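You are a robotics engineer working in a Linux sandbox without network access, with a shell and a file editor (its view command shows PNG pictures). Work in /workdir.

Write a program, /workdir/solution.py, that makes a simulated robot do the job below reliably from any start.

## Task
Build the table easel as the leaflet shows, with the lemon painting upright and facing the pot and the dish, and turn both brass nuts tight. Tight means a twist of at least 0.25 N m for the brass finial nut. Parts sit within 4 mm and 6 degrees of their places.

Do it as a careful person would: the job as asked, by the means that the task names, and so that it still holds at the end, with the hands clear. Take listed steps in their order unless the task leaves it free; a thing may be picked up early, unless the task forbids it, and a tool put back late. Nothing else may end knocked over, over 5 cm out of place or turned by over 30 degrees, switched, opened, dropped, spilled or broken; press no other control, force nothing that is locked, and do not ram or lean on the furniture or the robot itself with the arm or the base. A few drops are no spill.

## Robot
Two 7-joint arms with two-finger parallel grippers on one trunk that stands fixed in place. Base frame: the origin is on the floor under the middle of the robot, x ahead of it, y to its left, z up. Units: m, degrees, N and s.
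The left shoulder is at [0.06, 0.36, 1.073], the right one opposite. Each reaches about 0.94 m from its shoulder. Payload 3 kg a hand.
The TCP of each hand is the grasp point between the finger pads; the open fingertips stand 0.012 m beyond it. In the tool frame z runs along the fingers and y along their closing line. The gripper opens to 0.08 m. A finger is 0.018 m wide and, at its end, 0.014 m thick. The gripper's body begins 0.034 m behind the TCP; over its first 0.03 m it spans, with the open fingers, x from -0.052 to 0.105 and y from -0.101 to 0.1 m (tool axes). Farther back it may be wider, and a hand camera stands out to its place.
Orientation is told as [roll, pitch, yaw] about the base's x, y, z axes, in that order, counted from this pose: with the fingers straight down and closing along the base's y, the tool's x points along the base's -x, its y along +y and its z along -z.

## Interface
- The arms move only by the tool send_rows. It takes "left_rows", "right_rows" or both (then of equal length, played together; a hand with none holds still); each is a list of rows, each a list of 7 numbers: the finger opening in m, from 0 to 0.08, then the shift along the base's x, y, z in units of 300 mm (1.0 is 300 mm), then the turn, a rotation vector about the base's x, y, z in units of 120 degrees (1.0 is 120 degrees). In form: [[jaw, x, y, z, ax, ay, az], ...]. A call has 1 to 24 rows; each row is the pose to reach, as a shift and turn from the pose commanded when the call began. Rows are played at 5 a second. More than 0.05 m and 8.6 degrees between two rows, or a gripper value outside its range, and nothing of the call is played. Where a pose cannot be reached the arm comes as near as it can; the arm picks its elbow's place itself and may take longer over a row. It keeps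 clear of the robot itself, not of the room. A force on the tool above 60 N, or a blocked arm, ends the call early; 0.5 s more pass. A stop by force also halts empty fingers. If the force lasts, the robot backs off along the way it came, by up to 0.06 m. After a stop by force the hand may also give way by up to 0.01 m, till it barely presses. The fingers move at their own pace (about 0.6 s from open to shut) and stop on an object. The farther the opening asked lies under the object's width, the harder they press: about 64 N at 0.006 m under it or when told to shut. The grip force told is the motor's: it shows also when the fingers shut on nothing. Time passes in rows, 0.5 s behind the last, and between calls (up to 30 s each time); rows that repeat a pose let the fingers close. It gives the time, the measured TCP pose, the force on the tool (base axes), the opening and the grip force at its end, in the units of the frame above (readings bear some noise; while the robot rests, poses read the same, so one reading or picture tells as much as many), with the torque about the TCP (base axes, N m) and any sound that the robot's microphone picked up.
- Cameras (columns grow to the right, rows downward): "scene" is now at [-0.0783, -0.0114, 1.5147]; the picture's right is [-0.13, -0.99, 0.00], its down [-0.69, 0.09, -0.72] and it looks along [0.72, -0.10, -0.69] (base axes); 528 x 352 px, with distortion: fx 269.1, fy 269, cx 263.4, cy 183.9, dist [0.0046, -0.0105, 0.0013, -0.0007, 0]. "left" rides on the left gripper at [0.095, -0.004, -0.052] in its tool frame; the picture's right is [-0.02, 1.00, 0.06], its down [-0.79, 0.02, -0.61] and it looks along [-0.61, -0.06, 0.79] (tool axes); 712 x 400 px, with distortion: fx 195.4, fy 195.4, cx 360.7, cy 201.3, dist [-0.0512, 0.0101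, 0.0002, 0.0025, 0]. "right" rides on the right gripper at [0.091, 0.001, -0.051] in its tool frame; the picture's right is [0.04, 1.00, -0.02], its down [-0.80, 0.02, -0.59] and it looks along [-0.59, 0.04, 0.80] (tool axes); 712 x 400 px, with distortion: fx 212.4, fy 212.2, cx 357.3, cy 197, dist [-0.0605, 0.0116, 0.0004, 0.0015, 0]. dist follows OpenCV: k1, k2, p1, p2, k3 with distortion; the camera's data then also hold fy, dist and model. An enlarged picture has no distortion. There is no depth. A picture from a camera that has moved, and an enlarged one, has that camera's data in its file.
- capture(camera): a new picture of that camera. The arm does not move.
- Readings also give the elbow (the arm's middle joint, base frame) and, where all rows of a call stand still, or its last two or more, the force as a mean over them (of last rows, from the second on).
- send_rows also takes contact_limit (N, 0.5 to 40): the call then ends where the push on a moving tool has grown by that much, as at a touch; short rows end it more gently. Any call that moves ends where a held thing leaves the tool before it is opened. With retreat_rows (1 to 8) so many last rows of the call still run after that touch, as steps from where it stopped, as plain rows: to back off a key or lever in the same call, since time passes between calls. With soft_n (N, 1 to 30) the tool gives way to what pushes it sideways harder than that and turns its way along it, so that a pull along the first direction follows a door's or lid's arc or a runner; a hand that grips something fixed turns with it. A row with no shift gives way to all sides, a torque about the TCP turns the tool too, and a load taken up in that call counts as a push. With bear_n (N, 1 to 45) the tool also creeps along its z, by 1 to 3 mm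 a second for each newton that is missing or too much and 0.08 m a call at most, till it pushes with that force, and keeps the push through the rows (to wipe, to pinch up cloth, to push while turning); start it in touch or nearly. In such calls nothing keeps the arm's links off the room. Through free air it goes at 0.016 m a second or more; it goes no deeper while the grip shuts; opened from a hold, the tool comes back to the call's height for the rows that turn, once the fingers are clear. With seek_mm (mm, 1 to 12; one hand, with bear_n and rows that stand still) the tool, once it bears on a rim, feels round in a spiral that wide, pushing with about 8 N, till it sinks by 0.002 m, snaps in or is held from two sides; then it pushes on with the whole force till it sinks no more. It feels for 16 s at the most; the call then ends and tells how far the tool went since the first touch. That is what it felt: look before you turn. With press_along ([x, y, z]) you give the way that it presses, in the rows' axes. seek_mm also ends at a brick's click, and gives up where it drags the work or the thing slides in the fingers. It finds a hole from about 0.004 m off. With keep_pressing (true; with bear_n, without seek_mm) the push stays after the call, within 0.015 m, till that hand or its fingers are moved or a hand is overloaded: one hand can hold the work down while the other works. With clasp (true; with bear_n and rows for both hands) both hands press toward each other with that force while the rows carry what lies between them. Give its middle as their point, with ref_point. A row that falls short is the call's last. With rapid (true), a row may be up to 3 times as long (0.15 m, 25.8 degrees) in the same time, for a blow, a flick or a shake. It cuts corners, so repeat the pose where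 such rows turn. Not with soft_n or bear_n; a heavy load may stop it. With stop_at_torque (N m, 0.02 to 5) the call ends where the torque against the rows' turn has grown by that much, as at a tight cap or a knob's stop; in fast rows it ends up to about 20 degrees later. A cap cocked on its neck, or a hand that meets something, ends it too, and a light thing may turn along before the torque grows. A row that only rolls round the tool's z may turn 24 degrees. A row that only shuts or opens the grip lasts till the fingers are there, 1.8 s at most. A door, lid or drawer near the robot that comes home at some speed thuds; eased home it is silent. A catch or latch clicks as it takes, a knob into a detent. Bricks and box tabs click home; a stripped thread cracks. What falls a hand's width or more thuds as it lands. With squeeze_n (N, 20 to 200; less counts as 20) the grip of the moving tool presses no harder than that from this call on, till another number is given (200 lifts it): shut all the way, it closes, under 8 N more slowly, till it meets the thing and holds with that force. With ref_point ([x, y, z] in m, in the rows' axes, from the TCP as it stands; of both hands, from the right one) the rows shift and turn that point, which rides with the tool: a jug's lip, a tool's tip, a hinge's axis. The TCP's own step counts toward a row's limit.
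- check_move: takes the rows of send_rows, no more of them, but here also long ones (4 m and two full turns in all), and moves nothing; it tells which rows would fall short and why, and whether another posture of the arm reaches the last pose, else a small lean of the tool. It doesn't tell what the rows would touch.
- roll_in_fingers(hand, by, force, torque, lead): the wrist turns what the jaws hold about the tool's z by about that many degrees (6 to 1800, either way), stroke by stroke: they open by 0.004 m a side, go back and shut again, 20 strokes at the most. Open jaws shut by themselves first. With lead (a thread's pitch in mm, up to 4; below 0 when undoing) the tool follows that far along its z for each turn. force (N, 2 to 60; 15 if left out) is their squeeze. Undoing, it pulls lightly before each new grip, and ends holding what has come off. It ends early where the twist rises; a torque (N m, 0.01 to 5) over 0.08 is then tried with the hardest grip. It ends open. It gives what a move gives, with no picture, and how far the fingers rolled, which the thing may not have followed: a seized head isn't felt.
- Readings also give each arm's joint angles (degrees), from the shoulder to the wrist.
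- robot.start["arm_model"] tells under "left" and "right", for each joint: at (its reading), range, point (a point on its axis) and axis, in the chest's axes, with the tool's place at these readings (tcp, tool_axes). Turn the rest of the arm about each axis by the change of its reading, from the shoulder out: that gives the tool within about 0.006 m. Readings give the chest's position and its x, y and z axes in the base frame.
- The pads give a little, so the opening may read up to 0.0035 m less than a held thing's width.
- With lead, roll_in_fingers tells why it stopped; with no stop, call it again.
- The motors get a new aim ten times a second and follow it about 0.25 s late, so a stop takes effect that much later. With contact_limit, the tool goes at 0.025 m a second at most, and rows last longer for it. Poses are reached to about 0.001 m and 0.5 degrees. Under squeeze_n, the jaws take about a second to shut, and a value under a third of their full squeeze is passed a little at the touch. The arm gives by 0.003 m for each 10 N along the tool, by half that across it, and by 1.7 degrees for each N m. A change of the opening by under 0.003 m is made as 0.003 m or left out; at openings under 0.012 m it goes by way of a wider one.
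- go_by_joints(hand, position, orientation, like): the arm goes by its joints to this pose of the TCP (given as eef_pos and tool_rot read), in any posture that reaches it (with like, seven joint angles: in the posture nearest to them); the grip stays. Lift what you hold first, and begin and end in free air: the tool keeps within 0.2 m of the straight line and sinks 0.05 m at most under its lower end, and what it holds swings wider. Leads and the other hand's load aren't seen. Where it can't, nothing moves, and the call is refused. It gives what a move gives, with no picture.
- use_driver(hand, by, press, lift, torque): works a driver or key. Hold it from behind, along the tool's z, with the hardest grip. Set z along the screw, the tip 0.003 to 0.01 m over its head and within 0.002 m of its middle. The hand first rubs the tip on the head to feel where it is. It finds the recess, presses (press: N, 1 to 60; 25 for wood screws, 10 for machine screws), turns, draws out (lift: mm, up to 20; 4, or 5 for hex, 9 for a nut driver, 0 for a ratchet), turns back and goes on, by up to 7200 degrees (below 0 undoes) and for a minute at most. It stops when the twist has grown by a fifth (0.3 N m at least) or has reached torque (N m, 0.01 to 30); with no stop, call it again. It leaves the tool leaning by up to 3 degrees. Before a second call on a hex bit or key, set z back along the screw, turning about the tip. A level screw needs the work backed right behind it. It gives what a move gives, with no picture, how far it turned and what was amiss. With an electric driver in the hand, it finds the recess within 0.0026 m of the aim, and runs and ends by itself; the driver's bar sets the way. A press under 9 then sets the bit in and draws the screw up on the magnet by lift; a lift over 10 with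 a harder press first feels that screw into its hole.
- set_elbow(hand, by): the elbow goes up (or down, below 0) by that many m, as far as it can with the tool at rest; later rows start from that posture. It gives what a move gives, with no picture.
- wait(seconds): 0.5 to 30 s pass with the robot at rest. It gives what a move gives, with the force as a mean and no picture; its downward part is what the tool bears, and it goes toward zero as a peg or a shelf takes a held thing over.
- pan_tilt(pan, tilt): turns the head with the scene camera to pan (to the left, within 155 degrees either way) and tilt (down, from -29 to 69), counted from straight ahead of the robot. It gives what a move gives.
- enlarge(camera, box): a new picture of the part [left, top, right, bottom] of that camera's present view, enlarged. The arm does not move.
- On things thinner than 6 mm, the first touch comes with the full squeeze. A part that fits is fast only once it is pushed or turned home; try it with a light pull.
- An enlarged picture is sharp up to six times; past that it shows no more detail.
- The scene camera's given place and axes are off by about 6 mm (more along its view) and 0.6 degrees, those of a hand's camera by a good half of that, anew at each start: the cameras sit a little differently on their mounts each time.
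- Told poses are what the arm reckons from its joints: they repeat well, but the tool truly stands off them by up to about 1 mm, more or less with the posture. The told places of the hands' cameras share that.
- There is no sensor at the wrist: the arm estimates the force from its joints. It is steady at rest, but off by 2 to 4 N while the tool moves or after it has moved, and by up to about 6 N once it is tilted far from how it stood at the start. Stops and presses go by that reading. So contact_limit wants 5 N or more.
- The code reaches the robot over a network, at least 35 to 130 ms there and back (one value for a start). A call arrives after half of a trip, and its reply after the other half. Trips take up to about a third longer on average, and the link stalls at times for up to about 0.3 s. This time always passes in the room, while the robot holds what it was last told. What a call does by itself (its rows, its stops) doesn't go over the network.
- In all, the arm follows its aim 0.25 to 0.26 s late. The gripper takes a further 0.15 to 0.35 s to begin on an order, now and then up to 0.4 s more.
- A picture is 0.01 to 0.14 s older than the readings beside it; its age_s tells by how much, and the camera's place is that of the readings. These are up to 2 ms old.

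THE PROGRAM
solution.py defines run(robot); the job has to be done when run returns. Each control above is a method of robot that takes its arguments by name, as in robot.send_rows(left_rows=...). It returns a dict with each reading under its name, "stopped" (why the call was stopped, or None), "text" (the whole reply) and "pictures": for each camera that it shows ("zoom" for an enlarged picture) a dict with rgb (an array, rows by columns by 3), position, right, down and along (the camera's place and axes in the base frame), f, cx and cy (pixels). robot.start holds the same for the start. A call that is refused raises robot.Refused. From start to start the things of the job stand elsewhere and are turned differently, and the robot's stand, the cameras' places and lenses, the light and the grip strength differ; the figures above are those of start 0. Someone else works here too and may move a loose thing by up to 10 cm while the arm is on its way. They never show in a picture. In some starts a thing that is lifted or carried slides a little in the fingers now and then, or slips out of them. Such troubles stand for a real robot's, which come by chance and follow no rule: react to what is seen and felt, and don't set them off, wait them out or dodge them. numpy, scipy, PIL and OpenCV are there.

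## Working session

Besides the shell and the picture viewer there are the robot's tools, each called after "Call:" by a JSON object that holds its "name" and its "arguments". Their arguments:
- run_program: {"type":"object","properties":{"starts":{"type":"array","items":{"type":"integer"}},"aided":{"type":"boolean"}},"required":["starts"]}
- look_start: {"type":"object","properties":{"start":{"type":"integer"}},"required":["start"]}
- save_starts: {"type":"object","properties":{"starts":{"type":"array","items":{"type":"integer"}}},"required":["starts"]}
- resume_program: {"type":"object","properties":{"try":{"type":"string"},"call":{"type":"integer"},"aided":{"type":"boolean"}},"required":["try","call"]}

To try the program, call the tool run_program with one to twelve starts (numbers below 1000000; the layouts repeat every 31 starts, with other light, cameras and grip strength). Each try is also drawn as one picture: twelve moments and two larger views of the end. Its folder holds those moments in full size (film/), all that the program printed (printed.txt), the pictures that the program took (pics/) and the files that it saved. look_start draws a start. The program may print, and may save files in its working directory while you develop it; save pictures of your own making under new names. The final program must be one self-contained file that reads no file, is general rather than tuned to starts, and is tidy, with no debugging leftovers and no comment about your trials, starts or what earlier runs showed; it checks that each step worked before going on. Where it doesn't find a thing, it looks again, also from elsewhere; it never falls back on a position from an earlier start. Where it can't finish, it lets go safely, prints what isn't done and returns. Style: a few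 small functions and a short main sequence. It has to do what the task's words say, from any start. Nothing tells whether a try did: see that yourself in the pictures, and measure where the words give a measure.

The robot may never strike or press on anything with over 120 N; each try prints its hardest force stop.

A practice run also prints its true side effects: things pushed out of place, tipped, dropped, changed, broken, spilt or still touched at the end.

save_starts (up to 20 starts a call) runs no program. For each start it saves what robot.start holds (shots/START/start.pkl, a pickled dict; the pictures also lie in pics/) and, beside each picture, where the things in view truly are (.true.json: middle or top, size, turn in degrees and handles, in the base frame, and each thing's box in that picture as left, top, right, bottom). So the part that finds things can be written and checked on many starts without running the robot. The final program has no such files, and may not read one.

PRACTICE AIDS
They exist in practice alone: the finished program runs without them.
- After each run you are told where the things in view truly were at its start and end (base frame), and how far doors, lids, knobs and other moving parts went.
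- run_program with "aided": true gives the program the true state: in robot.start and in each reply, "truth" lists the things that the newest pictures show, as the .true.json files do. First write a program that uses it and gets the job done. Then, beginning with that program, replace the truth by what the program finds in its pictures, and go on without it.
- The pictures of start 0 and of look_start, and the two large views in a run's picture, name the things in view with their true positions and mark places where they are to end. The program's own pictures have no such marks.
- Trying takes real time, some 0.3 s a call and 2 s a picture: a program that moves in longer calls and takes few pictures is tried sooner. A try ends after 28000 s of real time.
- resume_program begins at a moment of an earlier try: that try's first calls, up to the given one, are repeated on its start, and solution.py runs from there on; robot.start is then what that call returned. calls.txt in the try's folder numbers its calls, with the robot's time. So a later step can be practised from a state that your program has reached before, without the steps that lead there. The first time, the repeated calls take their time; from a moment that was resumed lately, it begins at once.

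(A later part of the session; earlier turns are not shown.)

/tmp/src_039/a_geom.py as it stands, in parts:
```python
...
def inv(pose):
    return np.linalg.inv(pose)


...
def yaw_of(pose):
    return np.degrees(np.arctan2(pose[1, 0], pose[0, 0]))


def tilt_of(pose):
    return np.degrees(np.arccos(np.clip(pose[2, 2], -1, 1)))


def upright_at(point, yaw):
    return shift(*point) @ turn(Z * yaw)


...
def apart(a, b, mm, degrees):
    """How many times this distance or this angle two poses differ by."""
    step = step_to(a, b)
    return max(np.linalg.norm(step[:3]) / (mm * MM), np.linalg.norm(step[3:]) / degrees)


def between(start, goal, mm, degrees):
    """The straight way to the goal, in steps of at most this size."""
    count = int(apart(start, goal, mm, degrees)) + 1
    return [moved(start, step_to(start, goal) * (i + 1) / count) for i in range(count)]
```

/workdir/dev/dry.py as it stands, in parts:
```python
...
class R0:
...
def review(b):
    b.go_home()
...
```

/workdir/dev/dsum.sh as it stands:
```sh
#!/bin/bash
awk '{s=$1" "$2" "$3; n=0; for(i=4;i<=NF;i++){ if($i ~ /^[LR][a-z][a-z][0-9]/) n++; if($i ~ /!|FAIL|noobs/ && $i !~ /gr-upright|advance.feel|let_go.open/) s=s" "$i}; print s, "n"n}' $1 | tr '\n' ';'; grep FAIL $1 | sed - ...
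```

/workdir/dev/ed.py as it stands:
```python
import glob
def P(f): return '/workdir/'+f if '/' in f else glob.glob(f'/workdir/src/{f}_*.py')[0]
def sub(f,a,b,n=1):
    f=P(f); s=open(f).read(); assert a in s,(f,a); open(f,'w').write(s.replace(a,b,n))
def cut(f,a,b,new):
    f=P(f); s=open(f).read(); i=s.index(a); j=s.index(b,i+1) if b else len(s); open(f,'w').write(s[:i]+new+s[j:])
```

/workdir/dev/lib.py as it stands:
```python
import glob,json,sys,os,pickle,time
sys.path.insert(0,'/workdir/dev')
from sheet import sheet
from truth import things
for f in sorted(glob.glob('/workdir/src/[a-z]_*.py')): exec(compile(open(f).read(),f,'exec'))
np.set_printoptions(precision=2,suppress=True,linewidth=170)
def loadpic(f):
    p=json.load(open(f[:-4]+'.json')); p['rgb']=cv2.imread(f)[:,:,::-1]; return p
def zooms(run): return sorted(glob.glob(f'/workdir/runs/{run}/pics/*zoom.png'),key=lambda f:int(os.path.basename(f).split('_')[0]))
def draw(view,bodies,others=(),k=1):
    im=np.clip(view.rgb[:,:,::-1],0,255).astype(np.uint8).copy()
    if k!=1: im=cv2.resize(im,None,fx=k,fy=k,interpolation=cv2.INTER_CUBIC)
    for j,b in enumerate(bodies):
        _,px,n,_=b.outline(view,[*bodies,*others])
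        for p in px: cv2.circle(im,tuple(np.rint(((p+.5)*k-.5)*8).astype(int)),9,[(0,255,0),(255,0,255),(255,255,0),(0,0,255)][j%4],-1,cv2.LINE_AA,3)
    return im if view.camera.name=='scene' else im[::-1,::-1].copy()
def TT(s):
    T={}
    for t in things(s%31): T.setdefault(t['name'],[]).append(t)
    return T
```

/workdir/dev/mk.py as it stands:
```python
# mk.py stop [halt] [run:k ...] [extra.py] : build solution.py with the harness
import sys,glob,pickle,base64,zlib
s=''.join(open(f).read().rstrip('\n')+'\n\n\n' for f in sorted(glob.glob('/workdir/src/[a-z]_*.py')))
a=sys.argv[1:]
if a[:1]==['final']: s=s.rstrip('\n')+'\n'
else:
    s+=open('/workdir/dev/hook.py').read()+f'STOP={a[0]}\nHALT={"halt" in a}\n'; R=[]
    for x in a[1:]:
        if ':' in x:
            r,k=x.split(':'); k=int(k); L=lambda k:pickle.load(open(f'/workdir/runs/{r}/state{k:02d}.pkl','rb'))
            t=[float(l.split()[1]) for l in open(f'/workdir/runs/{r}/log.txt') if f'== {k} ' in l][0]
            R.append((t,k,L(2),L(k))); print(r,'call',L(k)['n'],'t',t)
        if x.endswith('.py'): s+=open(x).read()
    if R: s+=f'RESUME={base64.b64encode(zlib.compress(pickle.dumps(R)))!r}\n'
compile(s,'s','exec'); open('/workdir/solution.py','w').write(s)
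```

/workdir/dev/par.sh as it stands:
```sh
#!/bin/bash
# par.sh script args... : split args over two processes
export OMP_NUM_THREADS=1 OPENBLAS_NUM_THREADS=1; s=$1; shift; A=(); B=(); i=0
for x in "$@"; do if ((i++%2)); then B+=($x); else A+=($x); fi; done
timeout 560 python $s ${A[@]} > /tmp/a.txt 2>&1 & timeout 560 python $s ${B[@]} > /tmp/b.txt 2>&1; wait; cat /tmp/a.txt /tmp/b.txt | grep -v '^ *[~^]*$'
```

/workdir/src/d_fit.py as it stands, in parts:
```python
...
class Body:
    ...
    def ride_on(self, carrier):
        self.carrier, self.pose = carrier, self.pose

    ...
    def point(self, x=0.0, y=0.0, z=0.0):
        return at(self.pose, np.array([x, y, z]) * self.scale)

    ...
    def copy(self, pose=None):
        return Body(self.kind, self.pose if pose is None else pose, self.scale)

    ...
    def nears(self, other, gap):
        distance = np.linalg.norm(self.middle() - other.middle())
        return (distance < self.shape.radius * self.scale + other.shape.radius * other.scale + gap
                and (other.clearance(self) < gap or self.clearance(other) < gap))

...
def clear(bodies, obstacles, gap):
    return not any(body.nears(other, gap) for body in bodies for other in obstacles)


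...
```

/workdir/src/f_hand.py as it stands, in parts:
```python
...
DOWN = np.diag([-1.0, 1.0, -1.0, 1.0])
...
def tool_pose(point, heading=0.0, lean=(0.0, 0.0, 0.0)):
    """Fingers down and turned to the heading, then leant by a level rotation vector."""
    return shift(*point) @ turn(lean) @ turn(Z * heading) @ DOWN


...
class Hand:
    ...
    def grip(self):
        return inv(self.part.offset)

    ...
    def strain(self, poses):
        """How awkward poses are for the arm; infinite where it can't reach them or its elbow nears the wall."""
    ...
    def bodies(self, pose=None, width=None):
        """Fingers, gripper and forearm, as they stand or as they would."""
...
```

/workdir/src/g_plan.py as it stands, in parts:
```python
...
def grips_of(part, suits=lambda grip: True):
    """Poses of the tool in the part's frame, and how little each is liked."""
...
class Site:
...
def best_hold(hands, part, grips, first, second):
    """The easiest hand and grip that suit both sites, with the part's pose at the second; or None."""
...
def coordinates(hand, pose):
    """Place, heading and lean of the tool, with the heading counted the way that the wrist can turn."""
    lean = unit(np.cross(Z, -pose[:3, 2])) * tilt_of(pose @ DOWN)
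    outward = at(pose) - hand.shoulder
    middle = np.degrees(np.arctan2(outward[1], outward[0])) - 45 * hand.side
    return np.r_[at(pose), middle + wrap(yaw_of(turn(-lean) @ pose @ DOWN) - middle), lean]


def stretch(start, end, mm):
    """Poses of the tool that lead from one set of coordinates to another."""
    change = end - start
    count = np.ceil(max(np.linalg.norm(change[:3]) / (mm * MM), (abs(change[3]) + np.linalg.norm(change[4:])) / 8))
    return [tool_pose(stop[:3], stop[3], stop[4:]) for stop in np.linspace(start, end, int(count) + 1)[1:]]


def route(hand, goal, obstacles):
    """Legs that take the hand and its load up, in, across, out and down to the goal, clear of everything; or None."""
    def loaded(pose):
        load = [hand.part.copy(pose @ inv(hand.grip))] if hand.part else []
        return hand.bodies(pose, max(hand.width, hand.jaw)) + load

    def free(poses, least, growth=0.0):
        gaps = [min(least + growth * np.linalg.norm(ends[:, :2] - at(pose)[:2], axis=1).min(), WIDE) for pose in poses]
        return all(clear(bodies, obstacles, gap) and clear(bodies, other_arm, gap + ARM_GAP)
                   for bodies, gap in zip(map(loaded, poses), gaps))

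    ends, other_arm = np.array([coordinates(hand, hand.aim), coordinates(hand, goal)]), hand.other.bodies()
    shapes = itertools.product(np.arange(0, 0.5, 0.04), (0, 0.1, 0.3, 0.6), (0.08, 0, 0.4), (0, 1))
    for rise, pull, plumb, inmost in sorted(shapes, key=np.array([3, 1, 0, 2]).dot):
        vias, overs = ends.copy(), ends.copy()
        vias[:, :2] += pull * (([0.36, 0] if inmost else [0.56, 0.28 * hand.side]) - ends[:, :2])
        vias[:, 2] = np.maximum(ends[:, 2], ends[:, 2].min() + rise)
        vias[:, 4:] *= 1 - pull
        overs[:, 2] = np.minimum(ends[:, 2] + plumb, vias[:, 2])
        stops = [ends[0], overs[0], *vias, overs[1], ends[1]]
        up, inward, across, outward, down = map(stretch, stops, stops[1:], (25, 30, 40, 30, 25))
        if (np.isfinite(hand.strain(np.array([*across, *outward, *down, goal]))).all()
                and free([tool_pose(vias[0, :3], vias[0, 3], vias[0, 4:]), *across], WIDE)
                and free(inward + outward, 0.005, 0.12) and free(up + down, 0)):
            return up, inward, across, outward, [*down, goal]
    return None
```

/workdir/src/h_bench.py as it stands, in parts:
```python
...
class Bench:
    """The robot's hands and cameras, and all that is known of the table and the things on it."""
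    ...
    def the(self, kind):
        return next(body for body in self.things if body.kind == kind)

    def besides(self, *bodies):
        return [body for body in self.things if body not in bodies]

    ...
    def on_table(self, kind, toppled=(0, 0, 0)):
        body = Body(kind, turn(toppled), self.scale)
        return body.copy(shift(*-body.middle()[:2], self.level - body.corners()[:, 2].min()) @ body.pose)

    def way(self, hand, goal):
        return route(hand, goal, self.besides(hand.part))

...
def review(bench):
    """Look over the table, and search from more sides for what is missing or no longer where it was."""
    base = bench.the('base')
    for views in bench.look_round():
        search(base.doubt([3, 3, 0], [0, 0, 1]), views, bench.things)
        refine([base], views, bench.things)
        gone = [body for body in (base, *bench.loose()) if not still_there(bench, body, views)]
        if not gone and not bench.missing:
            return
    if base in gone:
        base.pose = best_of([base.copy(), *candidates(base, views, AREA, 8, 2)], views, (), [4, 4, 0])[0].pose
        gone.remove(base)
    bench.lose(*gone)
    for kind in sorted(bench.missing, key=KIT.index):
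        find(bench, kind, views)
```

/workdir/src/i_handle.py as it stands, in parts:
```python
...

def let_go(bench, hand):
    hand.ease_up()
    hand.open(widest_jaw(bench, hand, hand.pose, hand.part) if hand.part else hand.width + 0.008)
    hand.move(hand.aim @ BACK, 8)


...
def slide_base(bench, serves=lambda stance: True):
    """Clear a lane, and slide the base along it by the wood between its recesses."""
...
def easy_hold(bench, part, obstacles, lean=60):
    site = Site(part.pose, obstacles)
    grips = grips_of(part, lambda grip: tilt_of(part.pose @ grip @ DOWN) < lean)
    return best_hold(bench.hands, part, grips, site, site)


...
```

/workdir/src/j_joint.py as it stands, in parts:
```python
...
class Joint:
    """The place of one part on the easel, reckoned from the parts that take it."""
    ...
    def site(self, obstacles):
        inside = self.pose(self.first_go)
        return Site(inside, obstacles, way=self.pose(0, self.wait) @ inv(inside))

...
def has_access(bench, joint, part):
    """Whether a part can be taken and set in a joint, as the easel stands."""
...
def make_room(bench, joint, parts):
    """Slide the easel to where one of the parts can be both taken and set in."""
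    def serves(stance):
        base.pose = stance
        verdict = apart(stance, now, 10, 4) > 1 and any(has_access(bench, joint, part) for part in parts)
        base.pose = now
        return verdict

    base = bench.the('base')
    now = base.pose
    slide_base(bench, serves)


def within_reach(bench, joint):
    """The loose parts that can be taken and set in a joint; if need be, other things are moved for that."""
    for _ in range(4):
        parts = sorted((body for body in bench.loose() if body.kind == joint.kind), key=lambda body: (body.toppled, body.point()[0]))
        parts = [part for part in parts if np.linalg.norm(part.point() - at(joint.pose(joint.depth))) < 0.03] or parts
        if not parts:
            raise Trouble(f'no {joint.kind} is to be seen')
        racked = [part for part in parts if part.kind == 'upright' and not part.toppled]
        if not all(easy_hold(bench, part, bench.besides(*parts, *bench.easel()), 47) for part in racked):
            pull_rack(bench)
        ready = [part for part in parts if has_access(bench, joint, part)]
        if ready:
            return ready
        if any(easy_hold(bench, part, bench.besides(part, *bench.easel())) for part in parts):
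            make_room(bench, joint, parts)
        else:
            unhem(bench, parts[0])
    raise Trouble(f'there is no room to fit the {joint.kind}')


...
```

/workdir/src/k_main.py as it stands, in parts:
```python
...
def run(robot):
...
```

```bash
cd /workdir/dev && for f in dryA0 dryA; do grep -E "^(13|0) " /tmp/$f.txt | sed -E 's/![^ ]*//g; s/ +/ /g' | sed -E 's/^([0-9]+).*(.{70})$/\1 \2/'; done; cat > fj.py <<'E'
import dry,lib
from dry import *
mr=lib.make_room
def room(b,j,parts):
    p=parts[0]; s=j.site(b.besides(p)); f=lambda h:h and (h.hand.name,round(h.cost,1),round(tilt_of(h.grip@DOWN)))
    print(dry.S,j.kind,p.point().round(3),'seat',f(best_hold(j.hands,p,grips_of(p,j.suits),s,s)),'take',f(easy_hold(b,p,s.obstacles)),end=' '); mr(b,j,parts); q=b.the('base').pose; print('->',q[:2,3]*1e3,round(yaw_of(q)))
lib.make_room=room
tr=Bench.travel
def travel(b,h,g):
    if not b.way(h,g) and h.part:
        ends=np.array([coordinates(h,h.aim),coordinates(h,g)]); print(ends)
        for e in ends:
          for dz in (0,.04,.08,.12,.2):
            p=tool_pose(e[:3]+dz*Z,e[3],e[4:]); bs=h.bodies(p,h.width)+[h.part.copy(p@inv(h.grip))]
            print(dz,h.strain(p).round(1),[(a.kind,o.kind) for a in bs for o in b.besides(h.part) if a.nears(o,.018)])
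        print(h.strain(np.array(stretch(ends[0]+[0,0,.12,0,0,0,0],ends[1]+[0,0,.12,0,0,0,0],40))).round(1))
    tr(b,h,g)
Bench.travel=travel
for dry.S in map(int,sys.argv[1:]):
    OUT.clear()
    try: lib.run(R0(st))
    except StopIteration: pass
E
./par.sh fj.py 4 13 0
```

```text
0 Lcl15 Lra5 Rnu0 Lnu0 Rcl48 Rnu0 Lcl48 Rba5 [0.78 -0.08 -114] Rdi5 Rpo5
13  Lcl5 Lra5 Rnu0 Lnu0 Rcl48 Rnu0 Lcl48 Rba5 [0.77 -0.08 -95] Rdi10 Rpo5
0  Rcl0 Lra0 Rnu0 Lnu0 Rcl48 Rnu0 Lcl48 Rba5 [0.78 -0.08 -114] Rdi5 Rpo5
13 Lcl15 Lra0 Rnu5 Lnu0 Rcl48 Rnu0 Lcl48 Rba5 [0.77 -0.08 -95] Rdi10 Rpo5
[[   0.76    0.13    0.79 -171.      0.78   -4.94    0.  ]
 [   0.61    0.43    0.79   60.     -4.33    2.5     0.  ]]
0 0.4 []
0.04 0.4 []
0.08 0.4 []
0.12 0.4 []
0.2 0.4 []
0 0.2 [('gripper', 'table')]
0.04 0.2 [('gripper', 'table')]
0.08 0.2 [('gripper', 'table')]
0.12 0.2 [('gripper', 'table')]
0.2 inf [('gripper', 'table')]
[0.4 0.3 0.3 0.3 0.3 0.3 0.2 0.2 0.2 0.2 0.2 0.1 0.1 0.1 0.1 0.1 0.1 0.  0.  0.  0.  0.  0.1 0.1 0.1 0.1 0.1 0.1 0.2 0.2 0.2]
0 clamp [0.8  0.07 0.74] seat ('right', np.float64(0.2), 0) take None -> [640. -80.] -103
[[   0.76    0.09    0.8  -212.    -21.2   -33.92    0.  ]
 [   0.54   -0.32    0.8  -240.    -34.64  -20.      0.  ]]
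0 3.5 [('gripper', 'ledge')]
0.04 3.4 [('gripper', 'ledge')]
0.08 3.4 []
0.12 3.3 []
0.2 3.3 []
0 4.5 []
0.04 4.5 []
0.08 4.4 []
0.12 4.4 []
0.2 4.4 []
[3.2 3.2 3.1 3.  3.  2.9 2.9 2.8 3.  3.3 3.7 4.4]
13 clamp [0.74 0.08 0.74] seat ('right', np.float64(0.2), 0) take None -> [655. -65.] -103
13 clamp [0.74 0.08 0.74] seat ('right', np.float64(0.2), 0) take None -> [640. -80.] -103
13 clamp [0.74 0.08 0.74] seat ('right', np.float64(0.2), 0) take None -> [625. -80.] -103
```

```bash
cd /workdir/dev && python - <<'E'
from ed import *
sub('g','free(inward + outward, 0.005, 0.12) and free(up + down, 0)','free(inward + outward[:-1], 0.005, 0.12) and free(up + outward[-1:] + down, 0)')
cut('j','    def serves(stance):','def within_reach','''    def gives_access(stance):
        base.pose = stance
        verdict = any(has_access(bench, joint, part) for part in parts)
        base.pose = now
        return verdict

    base = bench.the('base')
    now = base.pose
    slide_base(bench, lambda stance: all(map(gives_access, [now, *between(now, stance, 8, 2)][-2:])))


''')
sub('j','"""Slide the easel to where one of the parts can be both taken and set in."""','"""Slide the easel a little past where one of the parts can be both taken and set in."""')
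sub('i','''    let_go(bench, hand)
    review(bench)
    if apart(base.pose''','''    let_go(bench, hand)
    bench.level_base()
    review(bench)
    if apart(base.pose''')
sub('j','''    base = bench.the('base')
    base.pose = upright_at([*base.point()[:2], bench.on_table('base').point()[2]], yaw_of(base.pose))
    for step, part in bench.fitted.items():
        if part is not but:
            joint = Joint(bench, *step)
            part.ride_on(base)
''','''    bench.level_base()
    for step, part in bench.fitted.items():
        if part is not but:
            joint = Joint(bench, *step)
            part.ride_on(bench.the('base'))
''')
sub('h','''    def way(self, hand, goal):''','''    def level_base(self):
        base = self.the('base')
        base.pose = upright_at([*base.point()[:2], self.on_table('base').point()[2]], yaw_of(base.pose))

    def way(self, hand, goal):''')
E
python mk.py 99; ./par.sh dry.py 4 13 0 6 10 19 8 15 > /tmp/dryA.txt; ./dsum.sh /tmp/dryA.txt; cat dry2.py | head -50
```

```text
4 40s 1157 n27;0 74s 1335 n30;10 56s 1326 n33;8 41s 1162 n27;13 62s 1192 n27;6 75s 1299 n31;19 84s 1252 n31;15 43s 1105 n25;# dry run with toppled parts
import dry
from dry import *
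fe=lib.fetch
def fetch(b,j):
    if j.kind in('upright','brace') and j.side==1:
        p=[x for x in b.loose() if x.kind==j.kind][0]; b.things.remove(p)
        while True:
            m=b.on_table(j.kind,TOPPLED[j.kind][rng.integers(2)]); c=b.the('rack').point()[:2]+rng.normal(size=2)*.09-[.03,0]
            q=m.copy(upright_at([*c,0],rng.uniform(0,360))@m.pose)
            if clear([q],b.things,-.0005) and b.the('table').local(q.corners())[:,:2].min()>0: break
        b.things.append(q); OUT.append(f'<{j.kind[:2]} {c.round(2)}>')
        try: return fe(b,j)
        except Trouble as e: OUT.append(f'XX {e}'); b.things.remove(q); b.things.append(p); review(b)
    if j.kind=='peg': raise StopIteration
    return fe(b,j)
lib.fetch=fetch
for S in map(int,sys.argv[1:]):
    dry.S=S; rng=np.random.default_rng(S); OUT.clear(); t0=time.time()
    try: lib.run(R0(st))
    except StopIteration: pass
    s=' '.join(OUT); print(S,f'{time.time()-t0:.0f}s',s[s.find('<'):][:260],flush=True)
```

Call:
{"name": "run_program", "arguments": {"starts": [220,221,223,224,225,226,228,230,236,217,244,246], "aided": true}}

```text
start 220: the program ran to its end; ended at 2579 s after 1529 calls; force stops 0; side effects: none; picture: runs/054_start220/film.png
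truly, at the start (base frame, m): easel base middle [0.726, 0.083, 0.757], turned -75.0 degrees; easel upright middle [0.877, -0.062, 0.851], turned 109.0 degrees; easel brace middle [0.826, -0.079, 0.787], turned -71.0 degrees; ledge peg middle [0.638, -0.279, 0.749], turned -32.0 degrees; easel upright middle [0.894, -0.111, 0.851], turned 109.0 degrees; easel brace middle [0.843, -0.128, 0.787], turned -71.0 degrees; ledge peg middle [0.595, 0.024, 0.749], turned 143.0 degrees; easel ledge middle [0.762, 0.444, 0.753], turned 175.0 degrees; lemon painting middle [0.579, 0.29, 0.79], turned 127.0 degrees; dark clamp bar middle [0.751, 0.239, 0.752], turned -157.0 degrees; easel head rail middle [0.762, 0.319, 0.751], turned 4.0 degrees; blue water pot middle [0.742, -0.155, 0.764], turned 12.0 degrees; white paint dish middle [0.721, -0.238, 0.753], turned -31.0 degrees; brass finial nut middle [0.72, -0.106, 0.751], turned -117.0 degrees; brass finial nut middle [0.603, -0.152, 0.751], turned -69.0 degrees; slotted block middle [0.579, 0.29, 0.754], turned -53.0 degrees
truly, at the end (base frame, m): easel base middle [0.727, 0.081, 0.757], turned -77.0 degrees; easel upright middle [0.734, 0.154, 0.851], turned -78.0 degrees; easel brace middle [0.798, 0.026, 0.783], turned -77.0 degrees; ledge peg middle [0.76, 0.018, 0.817], turned -78.0 degrees; easel upright middle [0.766, 0.019, 0.851], turned -78.0 degrees; easel brace middle [0.766, 0.162, 0.783], turned -77.0 degrees; ledge peg middle [0.721, 0.152, 0.818], turned -79.0 degrees; easel ledge middle [0.75, 0.086, 0.829], turned 103.0 degrees; lemon painting middle [0.751, 0.087, 0.867], turned -77.0 degrees; dark clamp bar middle [0.75, 0.087, 0.91], turned 103.0 degrees; easel head rail middle [0.75, 0.086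, 0.938], turned -76.0 degrees; blue water pot middle [0.666, 0.1, 0.782], turned -67.0 degrees; white paint dish middle [0.68, 0.041, 0.772], turned -52.0 degrees; brass finial nut middle [0.734, 0.154, 0.95], turned 76.0 degrees; brass finial nut middle [0.766, 0.019, 0.95], turned -54.0 degrees; slotted block middle [0.579, 0.29, 0.754], turned -53.0 degrees

start 221: the program ran to its end; ended at 1864 s after 1137 calls; force stops 0; side effects: none; picture: runs/054_start221/film.png
truly, at the start (base frame, m): easel base middle [0.773, -0.005, 0.753], turned -79.0 degrees; easel upright middle [0.774, -0.187, 0.85], turned 76.0 degrees; easel brace middle [0.72, -0.174, 0.783], turned -104.0 degrees; ledge peg middle [0.593, -0.322, 0.744], turned -153.0 degrees; easel upright middle [0.761, -0.239, 0.85], turned 76.0 degrees; easel brace middle [0.707, -0.226, 0.783], turned -104.0 degrees; ledge peg middle [0.569, -0.142, 0.744], turned -45.0 degrees; easel ledge middle [0.775, 0.137, 0.748], turned 9.0 degrees; lemon painting middle [0.631, 0.186, 0.786], turned 99.0 degrees; dark clamp bar middle [0.777, 0.219, 0.747], turned -9.0 degrees; easel head rail middle [0.74, 0.289, 0.746], turned -22.0 degrees; blue water pot middle [0.72, -0.365, 0.759], turned 29.0 degrees; white paint dish middle [0.675, -0.302, 0.749], turned -27.0 degrees; brass finial nut middle [0.628, -0.07, 0.746], turned -88.0 degrees; brass finial nut middle [0.829, -0.307, 0.746], turned -109.0 degrees; slotted block middle [0.631, 0.186, 0.75], turned -81.0 degrees
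truly, at the end (base frame, m): easel base middle [0.774, -0.005, 0.753], turned -80.0 degrees; easel upright middle [0.81, -0.071, 0.85], turned 98.0 degrees; easel brace middle [0.844, -0.066, 0.78], turned -80.0 degrees; ledge peg middle [0.78, 0.069, 0.815], turned -80.0 degrees; easel upright middle [0.785, 0.07, 0.85], turned 100.0 degrees; easel brace middle [0.82, 0.076, 0.78], turned -80.0 degrees; ledge peg middle [0.805, -0.072, 0.815], turned -82.0 degrees; easel ledge middle [0.798, 0.0, 0.827], turned -80.0 degrees; lemon painting middle [0.798, 0.0, 0.866], turned -80.0 degrees; dark clamp bar middle [0.798, 0.0, 0.911], turned -80.0 degrees; easel head rail middle [0.798, 0.0, 0.94], turned -80.0 degrees; blue water pot middle [0.712, 0.018, 0.779], turned 20.0 degrees; white paint dish middle [0.723, -0.042, 0.768], turned -32.0 degrees; brass finial nut middle [0.785, 0.07, 0.952], turned 37.0 degrees; brass finial nut middle [0.81, -0.071, 0.952], turned -59.0 degrees

start 223: the program ran to its end; ended at 2041 s after 1243 calls; force stops 0; side effects: none; picture: runs/054_start223/film.png
truly, at the start (base frame, m): easel base middle [0.782, 0.079, 0.76], turned -90.0 degrees; easel upright middle [0.854, -0.08, 0.856], turned 86.0 degrees; easel brace middle [0.799, -0.076, 0.79], turned -94.0 degrees; ledge peg middle [0.585, 0.036, 0.751], turned -104.0 degrees; easel upright middle [0.851, -0.133, 0.856], turned 86.0 degrees; easel brace middle [0.795, -0.13, 0.79], turned -94.0 degrees; ledge peg middle [0.62, -0.106, 0.751], turned -120.0 degrees; easel ledge middle [0.682, 0.255, 0.755], turned 3.0 degrees; lemon painting middle [0.598, 0.356, 0.793], turned 103.0 degrees; dark clamp bar middle [0.757, 0.336, 0.754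], turned 19.0 degrees; easel head rail middle [0.78, 0.442, 0.753], turned 2.0 degrees; blue water pot middle [0.709, -0.231, 0.766], turned 23.0 degrees; white paint dish middle [0.715, -0.088, 0.756], turned 3.0 degrees; brass finial nut middle [0.843, -0.263, 0.753], turned -94.0 degrees; brass finial nut middle [0.644, -0.284, 0.753], turned -129.0 degrees; slotted block middle [0.598, 0.356, 0.757], turned -77.0 degrees
truly, at the end (base frame, m): easel base middle [0.782, 0.079, 0.76], turned -90.0 degrees; easel upright middle [0.806, 0.007, 0.856], turned -92.0 degrees; easel brace middle [0.84, 0.007, 0.786], turned -90.0 degrees; ledge peg middle [0.801, 0.151, 0.822], turned -92.0 degrees; easel upright middle [0.806, 0.151, 0.856], turned -92.0 degrees; easel brace middle [0.841, 0.151, 0.786], turned -90.0 degrees; ledge peg middle [0.801, 0.008, 0.822], turned -92.0 degrees; easel ledge middle [0.806, 0.079, 0.833], turned 90.0 degrees; lemon painting middle [0.807, 0.079, 0.872], turned -90.0 degrees; dark clamp bar middle [0.806, 0.079, 0.917], turned -90.0 degrees; easel head rail middle [0.807, 0.08, 0.946], turned -90.0 degrees; blue water pot middle [0.726, 0.112, 0.785], turned 2.0 degrees; white paint dish middle [0.725, 0.05, 0.775], turned 36.0 degrees; brass finial nut middle [0.806, 0.007, 0.958], turned 153.0 degrees; brass finial nut middle [0.806, 0.151, 0.958], turned 92.0 degrees; slotted block middle [0.599, 0.356, 0.757], turned -77.0 degrees

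start 224: the program ran to its end; ended at 2013 s after 1176 calls; force stops 0; side effects: none; picture: runs/054_start224/film.png
truly, at the start (base frame, m): easel base middle [0.764, -0.025, 0.743], turned -72.0 degrees; easel upright middle [0.843, -0.19, 0.839], turned 76.0 degrees; easel brace middle [0.79, -0.177, 0.773], turned -104.0 degrees; ledge peg middle [0.594, -0.069, 0.735], turned -112.0 degrees; easel upright middle [0.83, -0.242, 0.839], turned 76.0 degrees; easel brace middle [0.777, -0.228, 0.773], turned -104.0 degrees; ledge peg middle [0.829, -0.343, 0.735], turned 31.0 degrees; easel ledge middle [0.798, 0.26, 0.738], turned 162.0 degrees; lemon painting middle [0.619, 0.205, 0.776], turned 88.0 degrees; dark clamp bar middle [0.815, 0.147, 0.738], turned -176.0 degrees; easel head rail middle [0.799, 0.339, 0.737], turned -26.0 degrees; blue water pot middle [0.677, -0.342, 0.75], turned -19.0 degrees; white paint dish middle [0.582, -0.15, 0.739], turned 20.0 degrees; brass finial nut middle [0.613, -0.206, 0.737], turned -56.0 degrees; brass finial nut middle [0.581, -0.359, 0.737], turned -122.0 degrees; slotted block middle [0.619, 0.205, 0.74], turned -92.0 degrees
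truly, at the end (base frame, m): easel base middle [0.765, -0.027, 0.743], turned -73.0 degrees; easel upright middle [0.808, -0.088, 0.839], turned -74.0 degrees; easel brace middle [0.799, 0.057, 0.77], turned -73.0 degrees; ledge peg middle [0.762, 0.046, 0.804], turned -74.0 degrees; easel upright middle [0.767, 0.047, 0.839], turned 106.0 degrees; easel brace middle [0.84, -0.078, 0.77], turned -73.0 degrees; ledge peg middle [0.803, -0.09, 0.804], turned -74.0 degrees; easel ledge middle [0.788, -0.021, 0.816], turned 107.0 degrees; lemon painting middle [0.788, -0.02, 0.854], turned -73.0 degrees; dark clamp bar middle [0.787, -0.021, 0.898], turned 107.0 degrees; easel head rail middle [0.788, -0.02, 0.927], turned -73.0 degrees; blue water pot middle [0.702, -0.013, 0.769], turned -29.0 degrees; white paint dish middle [0.719, -0.071, 0.758], turned 10.0 degrees; brass finial nut middle [0.808, -0.088, 0.939], turned 64.0 degrees; brass finial nut middle [0.767, 0.047, 0.939], turned 39.0 degrees

start 225: the program ran to its end; ended at 1946 s after 1100 calls; force stops 0; side effects: none; picture: runs/054_start225/film.png
truly, at the start (base frame, m): easel base middle [0.744, -0.038, 0.759], turned -88.0 degrees; easel upright middle [0.75, -0.23, 0.859], turned 68.0 degrees; easel brace middle [0.697, -0.208, 0.79], turned -112.0 degrees; ledge peg middle [0.595, -0.292, 0.75], turned 33.0 degrees; easel upright middle [0.729, -0.281, 0.859], turned -21.0 degrees; easel brace middle [0.676, -0.259, 0.79], turned -112.0 degrees; ledge peg middle [0.565, -0.229, 0.75], turned -74.0 degrees; easel ledge middle [0.772, 0.132, 0.754], turned -9.0 degrees; lemon painting middle [0.618, 0.243, 0.793], turned 118.0 degrees; dark clamp bar middle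 [0.828, 0.204, 0.753], turned -7.0 degrees; easel head rail middle [0.838, 0.295, 0.752], turned -7.0 degrees; blue water pot middle [0.647, -0.352, 0.766], turned -1.0 degrees; white paint dish middle [0.881, -0.363, 0.755], turned 11.0 degrees; brass finial nut middle [0.549, -0.311, 0.752], turned -60.0 degrees; brass finial nut middle [0.558, -0.157, 0.752], turned -98.0 degrees; slotted block middle [0.618, 0.243, 0.756], turned -62.0 degrees
truly, at the end (base frame, m): easel base middle [0.744, -0.036, 0.759], turned -89.0 degrees; easel upright middle [0.77, -0.11, 0.859], turned 89.0 degrees; easel brace middle [0.806, -0.109, 0.787], turned -89.0 degrees; ledge peg middle [0.764, -0.11, 0.823], turned -91.0 degrees; easel upright middle [0.767, 0.039, 0.859], turned 90.0 degrees; easel brace middle [0.803, 0.04, 0.787], turned -89.0 degrees; ledge peg middle [0.762, 0.039, 0.823], turned -90.0 degrees; easel ledge middle [0.769, -0.035, 0.835], turned -89.0 degrees; lemon painting middle [0.769, -0.035, 0.876], turned -89.0 degrees; dark clamp bar middle [0.768, -0.035, 0.922], turned -89.0 degrees; easel head rail middle [0.769, -0.035, 0.952], turned -89.0 degrees; blue water pot middle [0.685, -0.002, 0.786], turned -22.0 degrees; white paint dish middle [0.685, -0.066, 0.775], turned 41.0 degrees; brass finial nut middle [0.77, -0.11, 0.965], turned 94.0 degrees; brass finial nut middle [0.767, 0.039, 0.965], turned 39.0 degrees; slotted block middle [0.618, 0.243, 0.756], turned -62.0 degrees

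start 226: the program ran to its end; ended at 1951 s after 1148 calls; force stops 1, the hardest at 60 N; side effects: none; picture: runs/054_start226/film.png
truly, at the start (base frame, m): easel base middle [0.745, -0.046, 0.749], turned -71.0 degrees; easel upright middle [0.813, -0.227, 0.848], turned 77.0 degrees; easel brace middle [0.758, -0.213, 0.781], turned -103.0 degrees; ledge peg middle [0.663, -0.271, 0.741], turned -21.0 degrees; easel upright middle [0.8, -0.28, 0.848], turned 77.0 degrees; easel brace middle [0.745, -0.267, 0.781], turned -103.0 degrees; ledge peg middle [0.578, -0.224, 0.741], turned -92.0 degrees; easel ledge middle [0.783, 0.125, 0.744], turned 2.0 degrees; lemon painting middle [0.593, 0.234, 0.783], turned 97.0 degrees; dark clamp bar middle [0.752, 0.236, 0.744], turned 4.0 degrees; easel head rail middle [0.759, 0.346, 0.743], turned -11.0 degrees; blue water pot middle [0.683, -0.356, 0.756], turned -1.0 degrees; white paint dish middle [0.901, -0.307, 0.745], turned -11.0 degrees; brass finial nut middle [0.601, -0.271, 0.743], turned -137.0 degrees; brass finial nut middle [0.565, -0.112, 0.743], turned -47.0 degrees; slotted block middle [0.593, 0.234, 0.746], turned -83.0 degrees
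truly, at the end (base frame, m): easel base middle [0.746, -0.048, 0.749], turned -72.0 degrees; easel upright middle [0.792, -0.11, 0.848], turned 106.0 degrees; easel brace middle [0.826, -0.099, 0.777], turned -72.0 degrees; ledge peg middle [0.787, -0.112, 0.813], turned -74.0 degrees; easel upright middle [0.747, 0.03, 0.848], turned 106.0 degrees; easel brace middle [0.781, 0.04, 0.777], turned -72.0 degrees; ledge peg middle [0.742, 0.028, 0.813], turned -74.0 degrees; easel ledge middle [0.77, -0.04, 0.825], turned -72.0 degrees; lemon painting middle [0.77, -0.04, 0.865], turned -72.0 degrees; dark clamp bar middle [0.769, -0.04, 0.91], turned -72.0 degrees; easel head rail middle [0.77, -0.04, 0.94], turned -72.0 degrees; blue water pot middle [0.681, -0.034, 0.776], turned -6.0 degrees; white paint dish middle [0.701, -0.094, 0.765], turned 12.0 degrees; brass finial nut middle [0.792, -0.11, 0.952], turned -115.0 degrees; brass finial nut middle [0.747, 0.03, 0.952], turned 5.0 degrees; slotted block middle [0.594, 0.234, 0.746], turned -83.0 degrees

start 228: the program ran to its end; ended at 1812 s after 1120 calls; force stops 0; side effects: none; picture: runs/054_start228/film.png
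truly, at the start (base frame, m): easel base middle [0.724, -0.038, 0.762], turned -87.0 degrees; easel upright middle [0.872, -0.25, 0.86], turned 165.0 degrees; easel brace middle [0.817, -0.238, 0.793], turned -102.0 degrees; ledge peg middle [0.701, -0.192, 0.753], turned -17.0 degrees; easel upright middle [0.861, -0.303, 0.86], turned 78.0 degrees; easel brace middle [0.806, -0.291, 0.793], turned -102.0 degrees; ledge peg middle [0.574, -0.285, 0.753], turned 164.0 degrees; easel ledge middle [0.772, 0.184, 0.757], turned -5.0 degrees; lemon painting middle [0.609, 0.229, 0.796], turned 100.0 degrees; dark clamp bar middle [0.804, 0.115, 0.757], turned 8.0 degrees; easel head rail middle [0.81, 0.289, 0.756], turned -23.0 degrees; blue water pot middle [0.716, -0.415, 0.769], turned 9.0 degrees; white paint dish middle [0.698, -0.289, 0.758], turned 5.0 degrees; brass finial nut middle [0.599, -0.368, 0.756], turned -110.0 degrees; brass finial nut middle [0.582, -0.179, 0.756], turned -123.0 degrees; slotted block middle [0.609, 0.229, 0.759], turned -80.0 degrees
truly, at the end (base frame, m): easel base middle [0.724, -0.038, 0.762], turned -88.0 degrees; easel upright middle [0.75, -0.11, 0.86], turned -90.0 degrees; easel brace middle [0.785, -0.109, 0.789], turned -88.0 degrees; ledge peg middle [0.74, 0.035, 0.825], turned -90.0 degrees; easel upright middle [0.746, 0.036, 0.86], turned -90.0 degrees; easel brace middle [0.781, 0.036, 0.789], turned -88.0 degrees; ledge peg middle [0.745, -0.11, 0.825], turned -90.0 degrees; easel ledge middle [0.748, -0.037, 0.836], turned -88.0 degrees; lemon painting middle [0.749, -0.037, 0.876], turned -88.0 degrees; dark clamp bar middle [0.748, -0.037, 0.921], turned 92.0 degrees; easel head rail middle [0.749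, -0.037, 0.95], turned -88.0 degrees; blue water pot middle [0.665, -0.006, 0.788], turned -13.0 degrees; white paint dish middle [0.668, -0.068, 0.778], turned -26.0 degrees; brass finial nut middle [0.75, -0.11, 0.963], turned 172.0 degrees; brass finial nut middle [0.746, 0.036, 0.963], turned 163.0 degrees; slotted block middle [0.609, 0.229, 0.759], turned -80.0 degrees

start 230: the program ran to its end; ended at 1850 s after 1130 calls; force stops 0; side effects: none; picture: runs/054_start230/film.png
truly, at the start (base frame, m): easel base middle [0.767, -0.083, 0.749], turned -95.0 degrees; easel upright middle [0.885, -0.239, 0.848], turned 86.0 degrees; easel brace middle [0.829, -0.236, 0.781], turned -94.0 degrees; ledge peg middle [0.575, -0.355, 0.741], turned -166.0 degrees; easel upright middle [0.882, -0.294, 0.848], turned 86.0 degrees; easel brace middle [0.825, -0.29, 0.781], turned -94.0 degrees; ledge peg middle [0.607, -0.228, 0.741], turned -66.0 degrees; easel ledge middle [0.82, 0.182, 0.745], turned 7.0 degrees; lemon painting middle [0.623, 0.232, 0.784], turned 87.0 degrees; dark clamp bar middle [0.74, 0.084, 0.744], turned -13.0 degrees; easel head rail middle [0.781, 0.261, 0.743], turned -1.0 degrees; blue water pot middle [0.696, -0.297, 0.756], turned -25.0 degrees; white paint dish middle [0.835, -0.39, 0.746], turned 14.0 degrees; brass finial nut middle [0.68, -0.212, 0.743], turned -125.0 degrees; brass finial nut middle [0.609, -0.295, 0.743], turned -92.0 degrees; slotted block middle [0.623, 0.232, 0.747], turned -93.0 degrees
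truly, at the end (base frame, m): easel base middle [0.768, -0.084, 0.749], turned -95.0 degrees; easel upright middle [0.785, -0.159, 0.848], turned -97.0 degrees; easel brace middle [0.821, -0.162, 0.777], turned -95.0 degrees; ledge peg middle [0.793, -0.013, 0.813], turned -96.0 degrees; easel upright middle [0.798, -0.014, 0.848], turned -96.0 degrees; easel brace middle [0.833, -0.017, 0.777], turned -95.0 degrees; ledge peg middle [0.78, -0.158, 0.813], turned -97.0 degrees; easel ledge middle [0.792, -0.087, 0.824], turned -95.0 degrees; lemon painting middle [0.792, -0.087, 0.864], turned -95.0 degrees; dark clamp bar middle [0.792, -0.086, 0.909], turned -95.0 degrees; easel head rail middle [0.792, -0.086, 0.939], turned -95.0 degrees; blue water pot middle [0.714, -0.046, 0.776], turned -52.0 degrees; white paint dish middle [0.707, -0.108, 0.765], turned 9.0 degrees; brass finial nut middle [0.798, -0.014, 0.951], turned 178.0 degrees; brass finial nut middle [0.785, -0.159, 0.951], turned -128.0 degrees

start 236: the program ran to its end; ended at 1132 s after 773 calls; force stops 0; side effects: none; picture: runs/054_start236/film.png
truly, at the start (base frame, m): easel base middle [0.769, 0.075, 0.744], turned -67.0 degrees; easel upright middle [0.897, -0.098, 0.841], turned 84.0 degrees; easel brace middle [0.842, -0.092, 0.775], turned -96.0 degrees; ledge peg middle [0.611, -0.235, 0.736], turned -39.0 degrees; easel upright middle [0.892, -0.151, 0.841], turned 84.0 degrees; easel brace middle [0.836, -0.145, 0.775], turned -96.0 degrees; ledge peg middle [0.696, -0.112, 0.736], turned -80.0 degrees; easel ledge middle [0.795, 0.304, 0.739], turned 4.0 degrees; lemon painting middle [0.611, 0.389, 0.778], turned -62.0 degrees; dark clamp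 bar middle [0.695, 0.221, 0.739], turned 14.0 degrees; easel head rail middle [0.782, 0.418, 0.738], turned 37.0 degrees; blue water pot middle [0.718, -0.194, 0.751], turned 4.0 degrees; white paint dish middle [0.814, -0.228, 0.74], turned 15.0 degrees; brass finial nut middle [0.651, -0.18, 0.738], turned -110.0 degrees; brass finial nut middle [0.586, 0.02, 0.738], turned -137.0 degrees; slotted block middle [0.611, 0.389, 0.741], turned -62.0 degrees
truly, at the end (base frame, m): easel base middle [0.639, -0.022, 0.744], turned -105.0 degrees; easel upright middle [0.644, -0.098, 0.841], turned -105.0 degrees; easel brace middle [0.677, -0.107, 0.771], turned -105.0 degrees; ledge peg middle [0.659, 0.048, 0.807], turned -107.0 degrees; easel upright middle [0.68, 0.042, 0.841], turned -105.0 degrees; easel brace middle [0.714, 0.033, 0.771], turned -105.0 degrees; ledge peg middle [0.618, -0.341, 0.736], turned -60.0 degrees; easel ledge middle [0.795, 0.304, 0.739], turned 4.0 degrees; lemon painting middle [0.611, 0.389, 0.778], turned -62.0 degrees; dark clamp bar middle [0.695, 0.221, 0.739], turned 14.0 degrees; easel head rail middle [0.782, 0.418, 0.738], turned 37.0 degrees; blue water pot middle [0.718, -0.194, 0.751], turned 4.0 degrees; white paint dish middle [0.814, -0.228, 0.74], turned 15.0 degrees; brass finial nut middle [0.681, -0.28, 0.738], turned -113.0 degrees; brass finial nut middle [0.58, 0.139, 0.738], turned -105.0 degrees; slotted block middle [0.611, 0.389, 0.741], turned -62.0 degrees
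Stopped: the peg does not sit in its place. Not done: peg, peg, ledge, painting, clamp, rail, nut, nut, dish, pot

start 217: the program ran to its end; ended at 2108 s after 1362 calls; force stops 0; side effects: none; picture: runs/054_start217/film.png
truly, at the start (base frame, m): easel base middle [0.781, -0.079, 0.754], turned -114.0 degrees; easel upright middle [0.887, -0.3, 0.848], turned 57.0 degrees; easel brace middle [0.841, -0.27, 0.784], turned -123.0 degrees; ledge peg middle [0.591, -0.129, 0.745], turned -94.0 degrees; easel upright middle [0.858, -0.344, 0.848], turned 57.0 degrees; easel brace middle [0.812, -0.314, 0.784], turned -123.0 degrees; ledge peg middle [0.537, -0.359, 0.745], turned -154.0 degrees; easel ledge middle [0.815, 0.162, 0.749], turned -16.0 degrees; lemon painting middle [0.662, 0.169, 0.787], turned 48.0 degrees; dark clamp bar middle [0.797, 0.069, 0.749], turned -32.0 degrees; easel head rail middle [0.781, 0.276, 0.748], turned -20.0 degrees; blue water pot middle [0.702, -0.323, 0.76], turned 7.0 degrees; white paint dish middle [0.76, -0.418, 0.75], turned -19.0 degrees; brass finial nut middle [0.699, -0.442, 0.748], turned -61.0 degrees; brass finial nut middle [0.657, -0.199, 0.748], turned -44.0 degrees; parts block middle [0.846, -0.305, 0.756], turned -123.0 degrees
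truly, at the end (base frame, m): easel base middle [0.78, -0.08, 0.754], turned -114.0 degrees; easel upright middle [0.773, -0.154, 0.848], turned -116.0 degrees; easel brace middle [0.804, -0.167, 0.78], turned -114.0 degrees; ledge peg middle [0.768, -0.152, 0.814], turned -116.0 degrees; easel upright middle [0.83, -0.025, 0.848], turned 65.0 degrees; easel brace middle [0.861, -0.039, 0.78], turned -114.0 degrees; ledge peg middle [0.826, -0.023, 0.814], turned -115.0 degrees; easel ledge middle [0.802, -0.09, 0.826], turned -114.0 degrees; lemon painting middle [0.802, -0.09, 0.864], turned -114.0 degrees; dark clamp bar middle [0.802, -0.089, 0.908], turned -114.0 degrees; easel head rail middle [0.802, -0.09, 0.936], turned -114.0 degrees; blue water pot middle [0.742, -0.029, 0.779], turned -51.0 degrees; white paint dish middle [0.717, -0.083, 0.769], turned -58.0 degrees; brass finial nut middle [0.773, -0.154, 0.948], turned 153.0 degrees; brass finial nut middle [0.83, -0.025, 0.948], turned 106.0 degrees

start 244: the program ran to its end; ended at 2076 s after 1335 calls; force stops 0; side effects: none; picture: runs/054_start244/film.png
truly, at the start (base frame, m): easel base middle [0.739, -0.05, 0.754], turned -118.0 degrees; easel upright middle [0.907, -0.204, 0.853], turned 77.0 degrees; easel brace middle [0.851, -0.191, 0.785], turned -103.0 degrees; ledge peg middle [0.7, -0.189, 0.745], turned 15.0 degrees; easel upright middle [0.894, -0.257, 0.853], turned 77.0 degrees; easel brace middle [0.839, -0.244, 0.785], turned -103.0 degrees; ledge peg middle [0.647, -0.192, 0.745], turned -103.0 degrees; easel ledge middle [0.774, 0.136, 0.749], turned -14.0 degrees; lemon painting middle [0.652, 0.244, 0.788], turned 103.0 degrees;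 dark clamp bar middle [0.794, 0.206, 0.748], turned -15.0 degrees; easel head rail middle [0.807, 0.278, 0.747], turned -8.0 degrees; blue water pot middle [0.662, -0.316, 0.761], turned 2.0 degrees; white paint dish middle [0.678, -0.395, 0.75], turned -23.0 degrees; brass finial nut middle [0.58, -0.081, 0.747], turned -101.0 degrees; brass finial nut middle [0.544, -0.3, 0.747], turned -90.0 degrees; slotted block middle [0.652, 0.244, 0.751], turned -77.0 degrees
truly, at the end (base frame, m): easel base middle [0.74, -0.05, 0.754], turned -118.0 degrees; easel upright middle [0.727, -0.127, 0.853], turned -119.0 degrees; easel brace middle [0.759, -0.143, 0.781], turned -118.0 degrees; ledge peg middle [0.723, -0.124, 0.817], turned -119.0 degrees; easel upright middle [0.795, 0.004, 0.853], turned -119.0 degrees; easel brace middle [0.827, -0.013, 0.781], turned -118.0 degrees; ledge peg middle [0.79, 0.006, 0.817], turned -119.0 degrees; easel ledge middle [0.761, -0.062, 0.829], turned -118.0 degrees; lemon painting middle [0.762, -0.062, 0.869], turned -118.0 degrees; dark clamp bar middle [0.762, -0.061, 0.915], turned -118.0 degrees; easel head rail middle [0.762, -0.062, 0.944], turned -117.0 degrees; blue water pot middle [0.703, 0.006, 0.78], turned -43.0 degrees; white paint dish middle [0.675, -0.05, 0.769], turned -51.0 degrees; brass finial nut middle [0.795, 0.004, 0.957], turned -52.0 degrees; brass finial nut middle [0.727, -0.126, 0.957], turned -38.0 degrees

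start 246: the program ran to its end; ended at 691 s after 456 calls; force stops 0; side effects: easel base hangs over the edge; picture: runs/054_start246/film.png
truly, at the start (base frame, m): easel base middle [0.767, 0.134, 0.761], turned -80.0 degrees; easel upright middle [0.789, -0.014, 0.858], turned 131.0 degrees; easel brace middle [0.748, -0.052, 0.792], turned -46.0 degrees; ledge peg middle [0.653, -0.224, 0.752], turned -161.0 degrees; easel upright middle [0.826, -0.053, 0.858], turned 134.0 degrees; easel brace middle [0.786, -0.092, 0.792], turned -46.0 degrees; ledge peg middle [0.639, -0.153, 0.752], turned -63.0 degrees; easel ledge middle [0.722, 0.286, 0.756], turned 4.0 degrees; lemon painting middle [0.572, 0.28, 0.795], turned 89.0 degrees; dark clamp bar middle [0.732, 0.366, 0.755], turned 3.0 degrees; easel head rail middle [0.624, 0.461, 0.754], turned -8.0 degrees; blue water pot middle [0.748, -0.253, 0.767], turned 8.0 degrees; white paint dish middle [0.847, -0.195, 0.757], turned -16.0 degrees; brass finial nut middle [0.69, -0.183, 0.754], turned -96.0 degrees; brass finial nut middle [0.597, -0.023, 0.754], turned -88.0 degrees; slotted block middle [0.572, 0.28, 0.758], turned -91.0 degrees
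truly, at the end (base frame, m): easel base middle [0.593, 0.021, 0.761], turned -141.0 degrees; easel upright middle [0.664, 0.048, 0.858], turned -141.0 degrees; easel brace middle [0.686, 0.021, 0.788], turned -141.0 degrees; ledge peg middle [0.653, -0.224, 0.752], turned -161.0 degrees; easel upright middle [0.551, -0.043, 0.858], turned -141.0 degrees; easel brace middle [0.7, 0.182, 0.772], turned 30.0 degrees; ledge peg middle [0.639, -0.153, 0.752], turned -63.0 degrees; easel ledge middle [0.722, 0.286, 0.756], turned 4.0 degrees; lemon painting middle [0.572, 0.28, 0.795], turned 89.0 degrees; dark clamp bar middle [0.732, 0.366, 0.755], turned 3.0 degrees; easel head rail middle [0.624, 0.461, 0.754], turned -8.0 degrees; blue water pot middle [0.748, -0.253, 0.767], turned 8.0 degrees; white paint dish middle [0.847, -0.195, 0.757], turned -16.0 degrees; brass finial nut middle [0.69, -0.183, 0.754], turned -96.0 degrees; brass finial nut middle [0.581, -0.239, 0.754], turned -101.0 degrees; slotted block middle [0.572, 0.28, 0.758], turned -91.0 degrees
Stopped: left hand: there is no clear way. Not done: brace, peg, peg, ledge, painting, clamp, rail, nut, nut, dish, pot
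```

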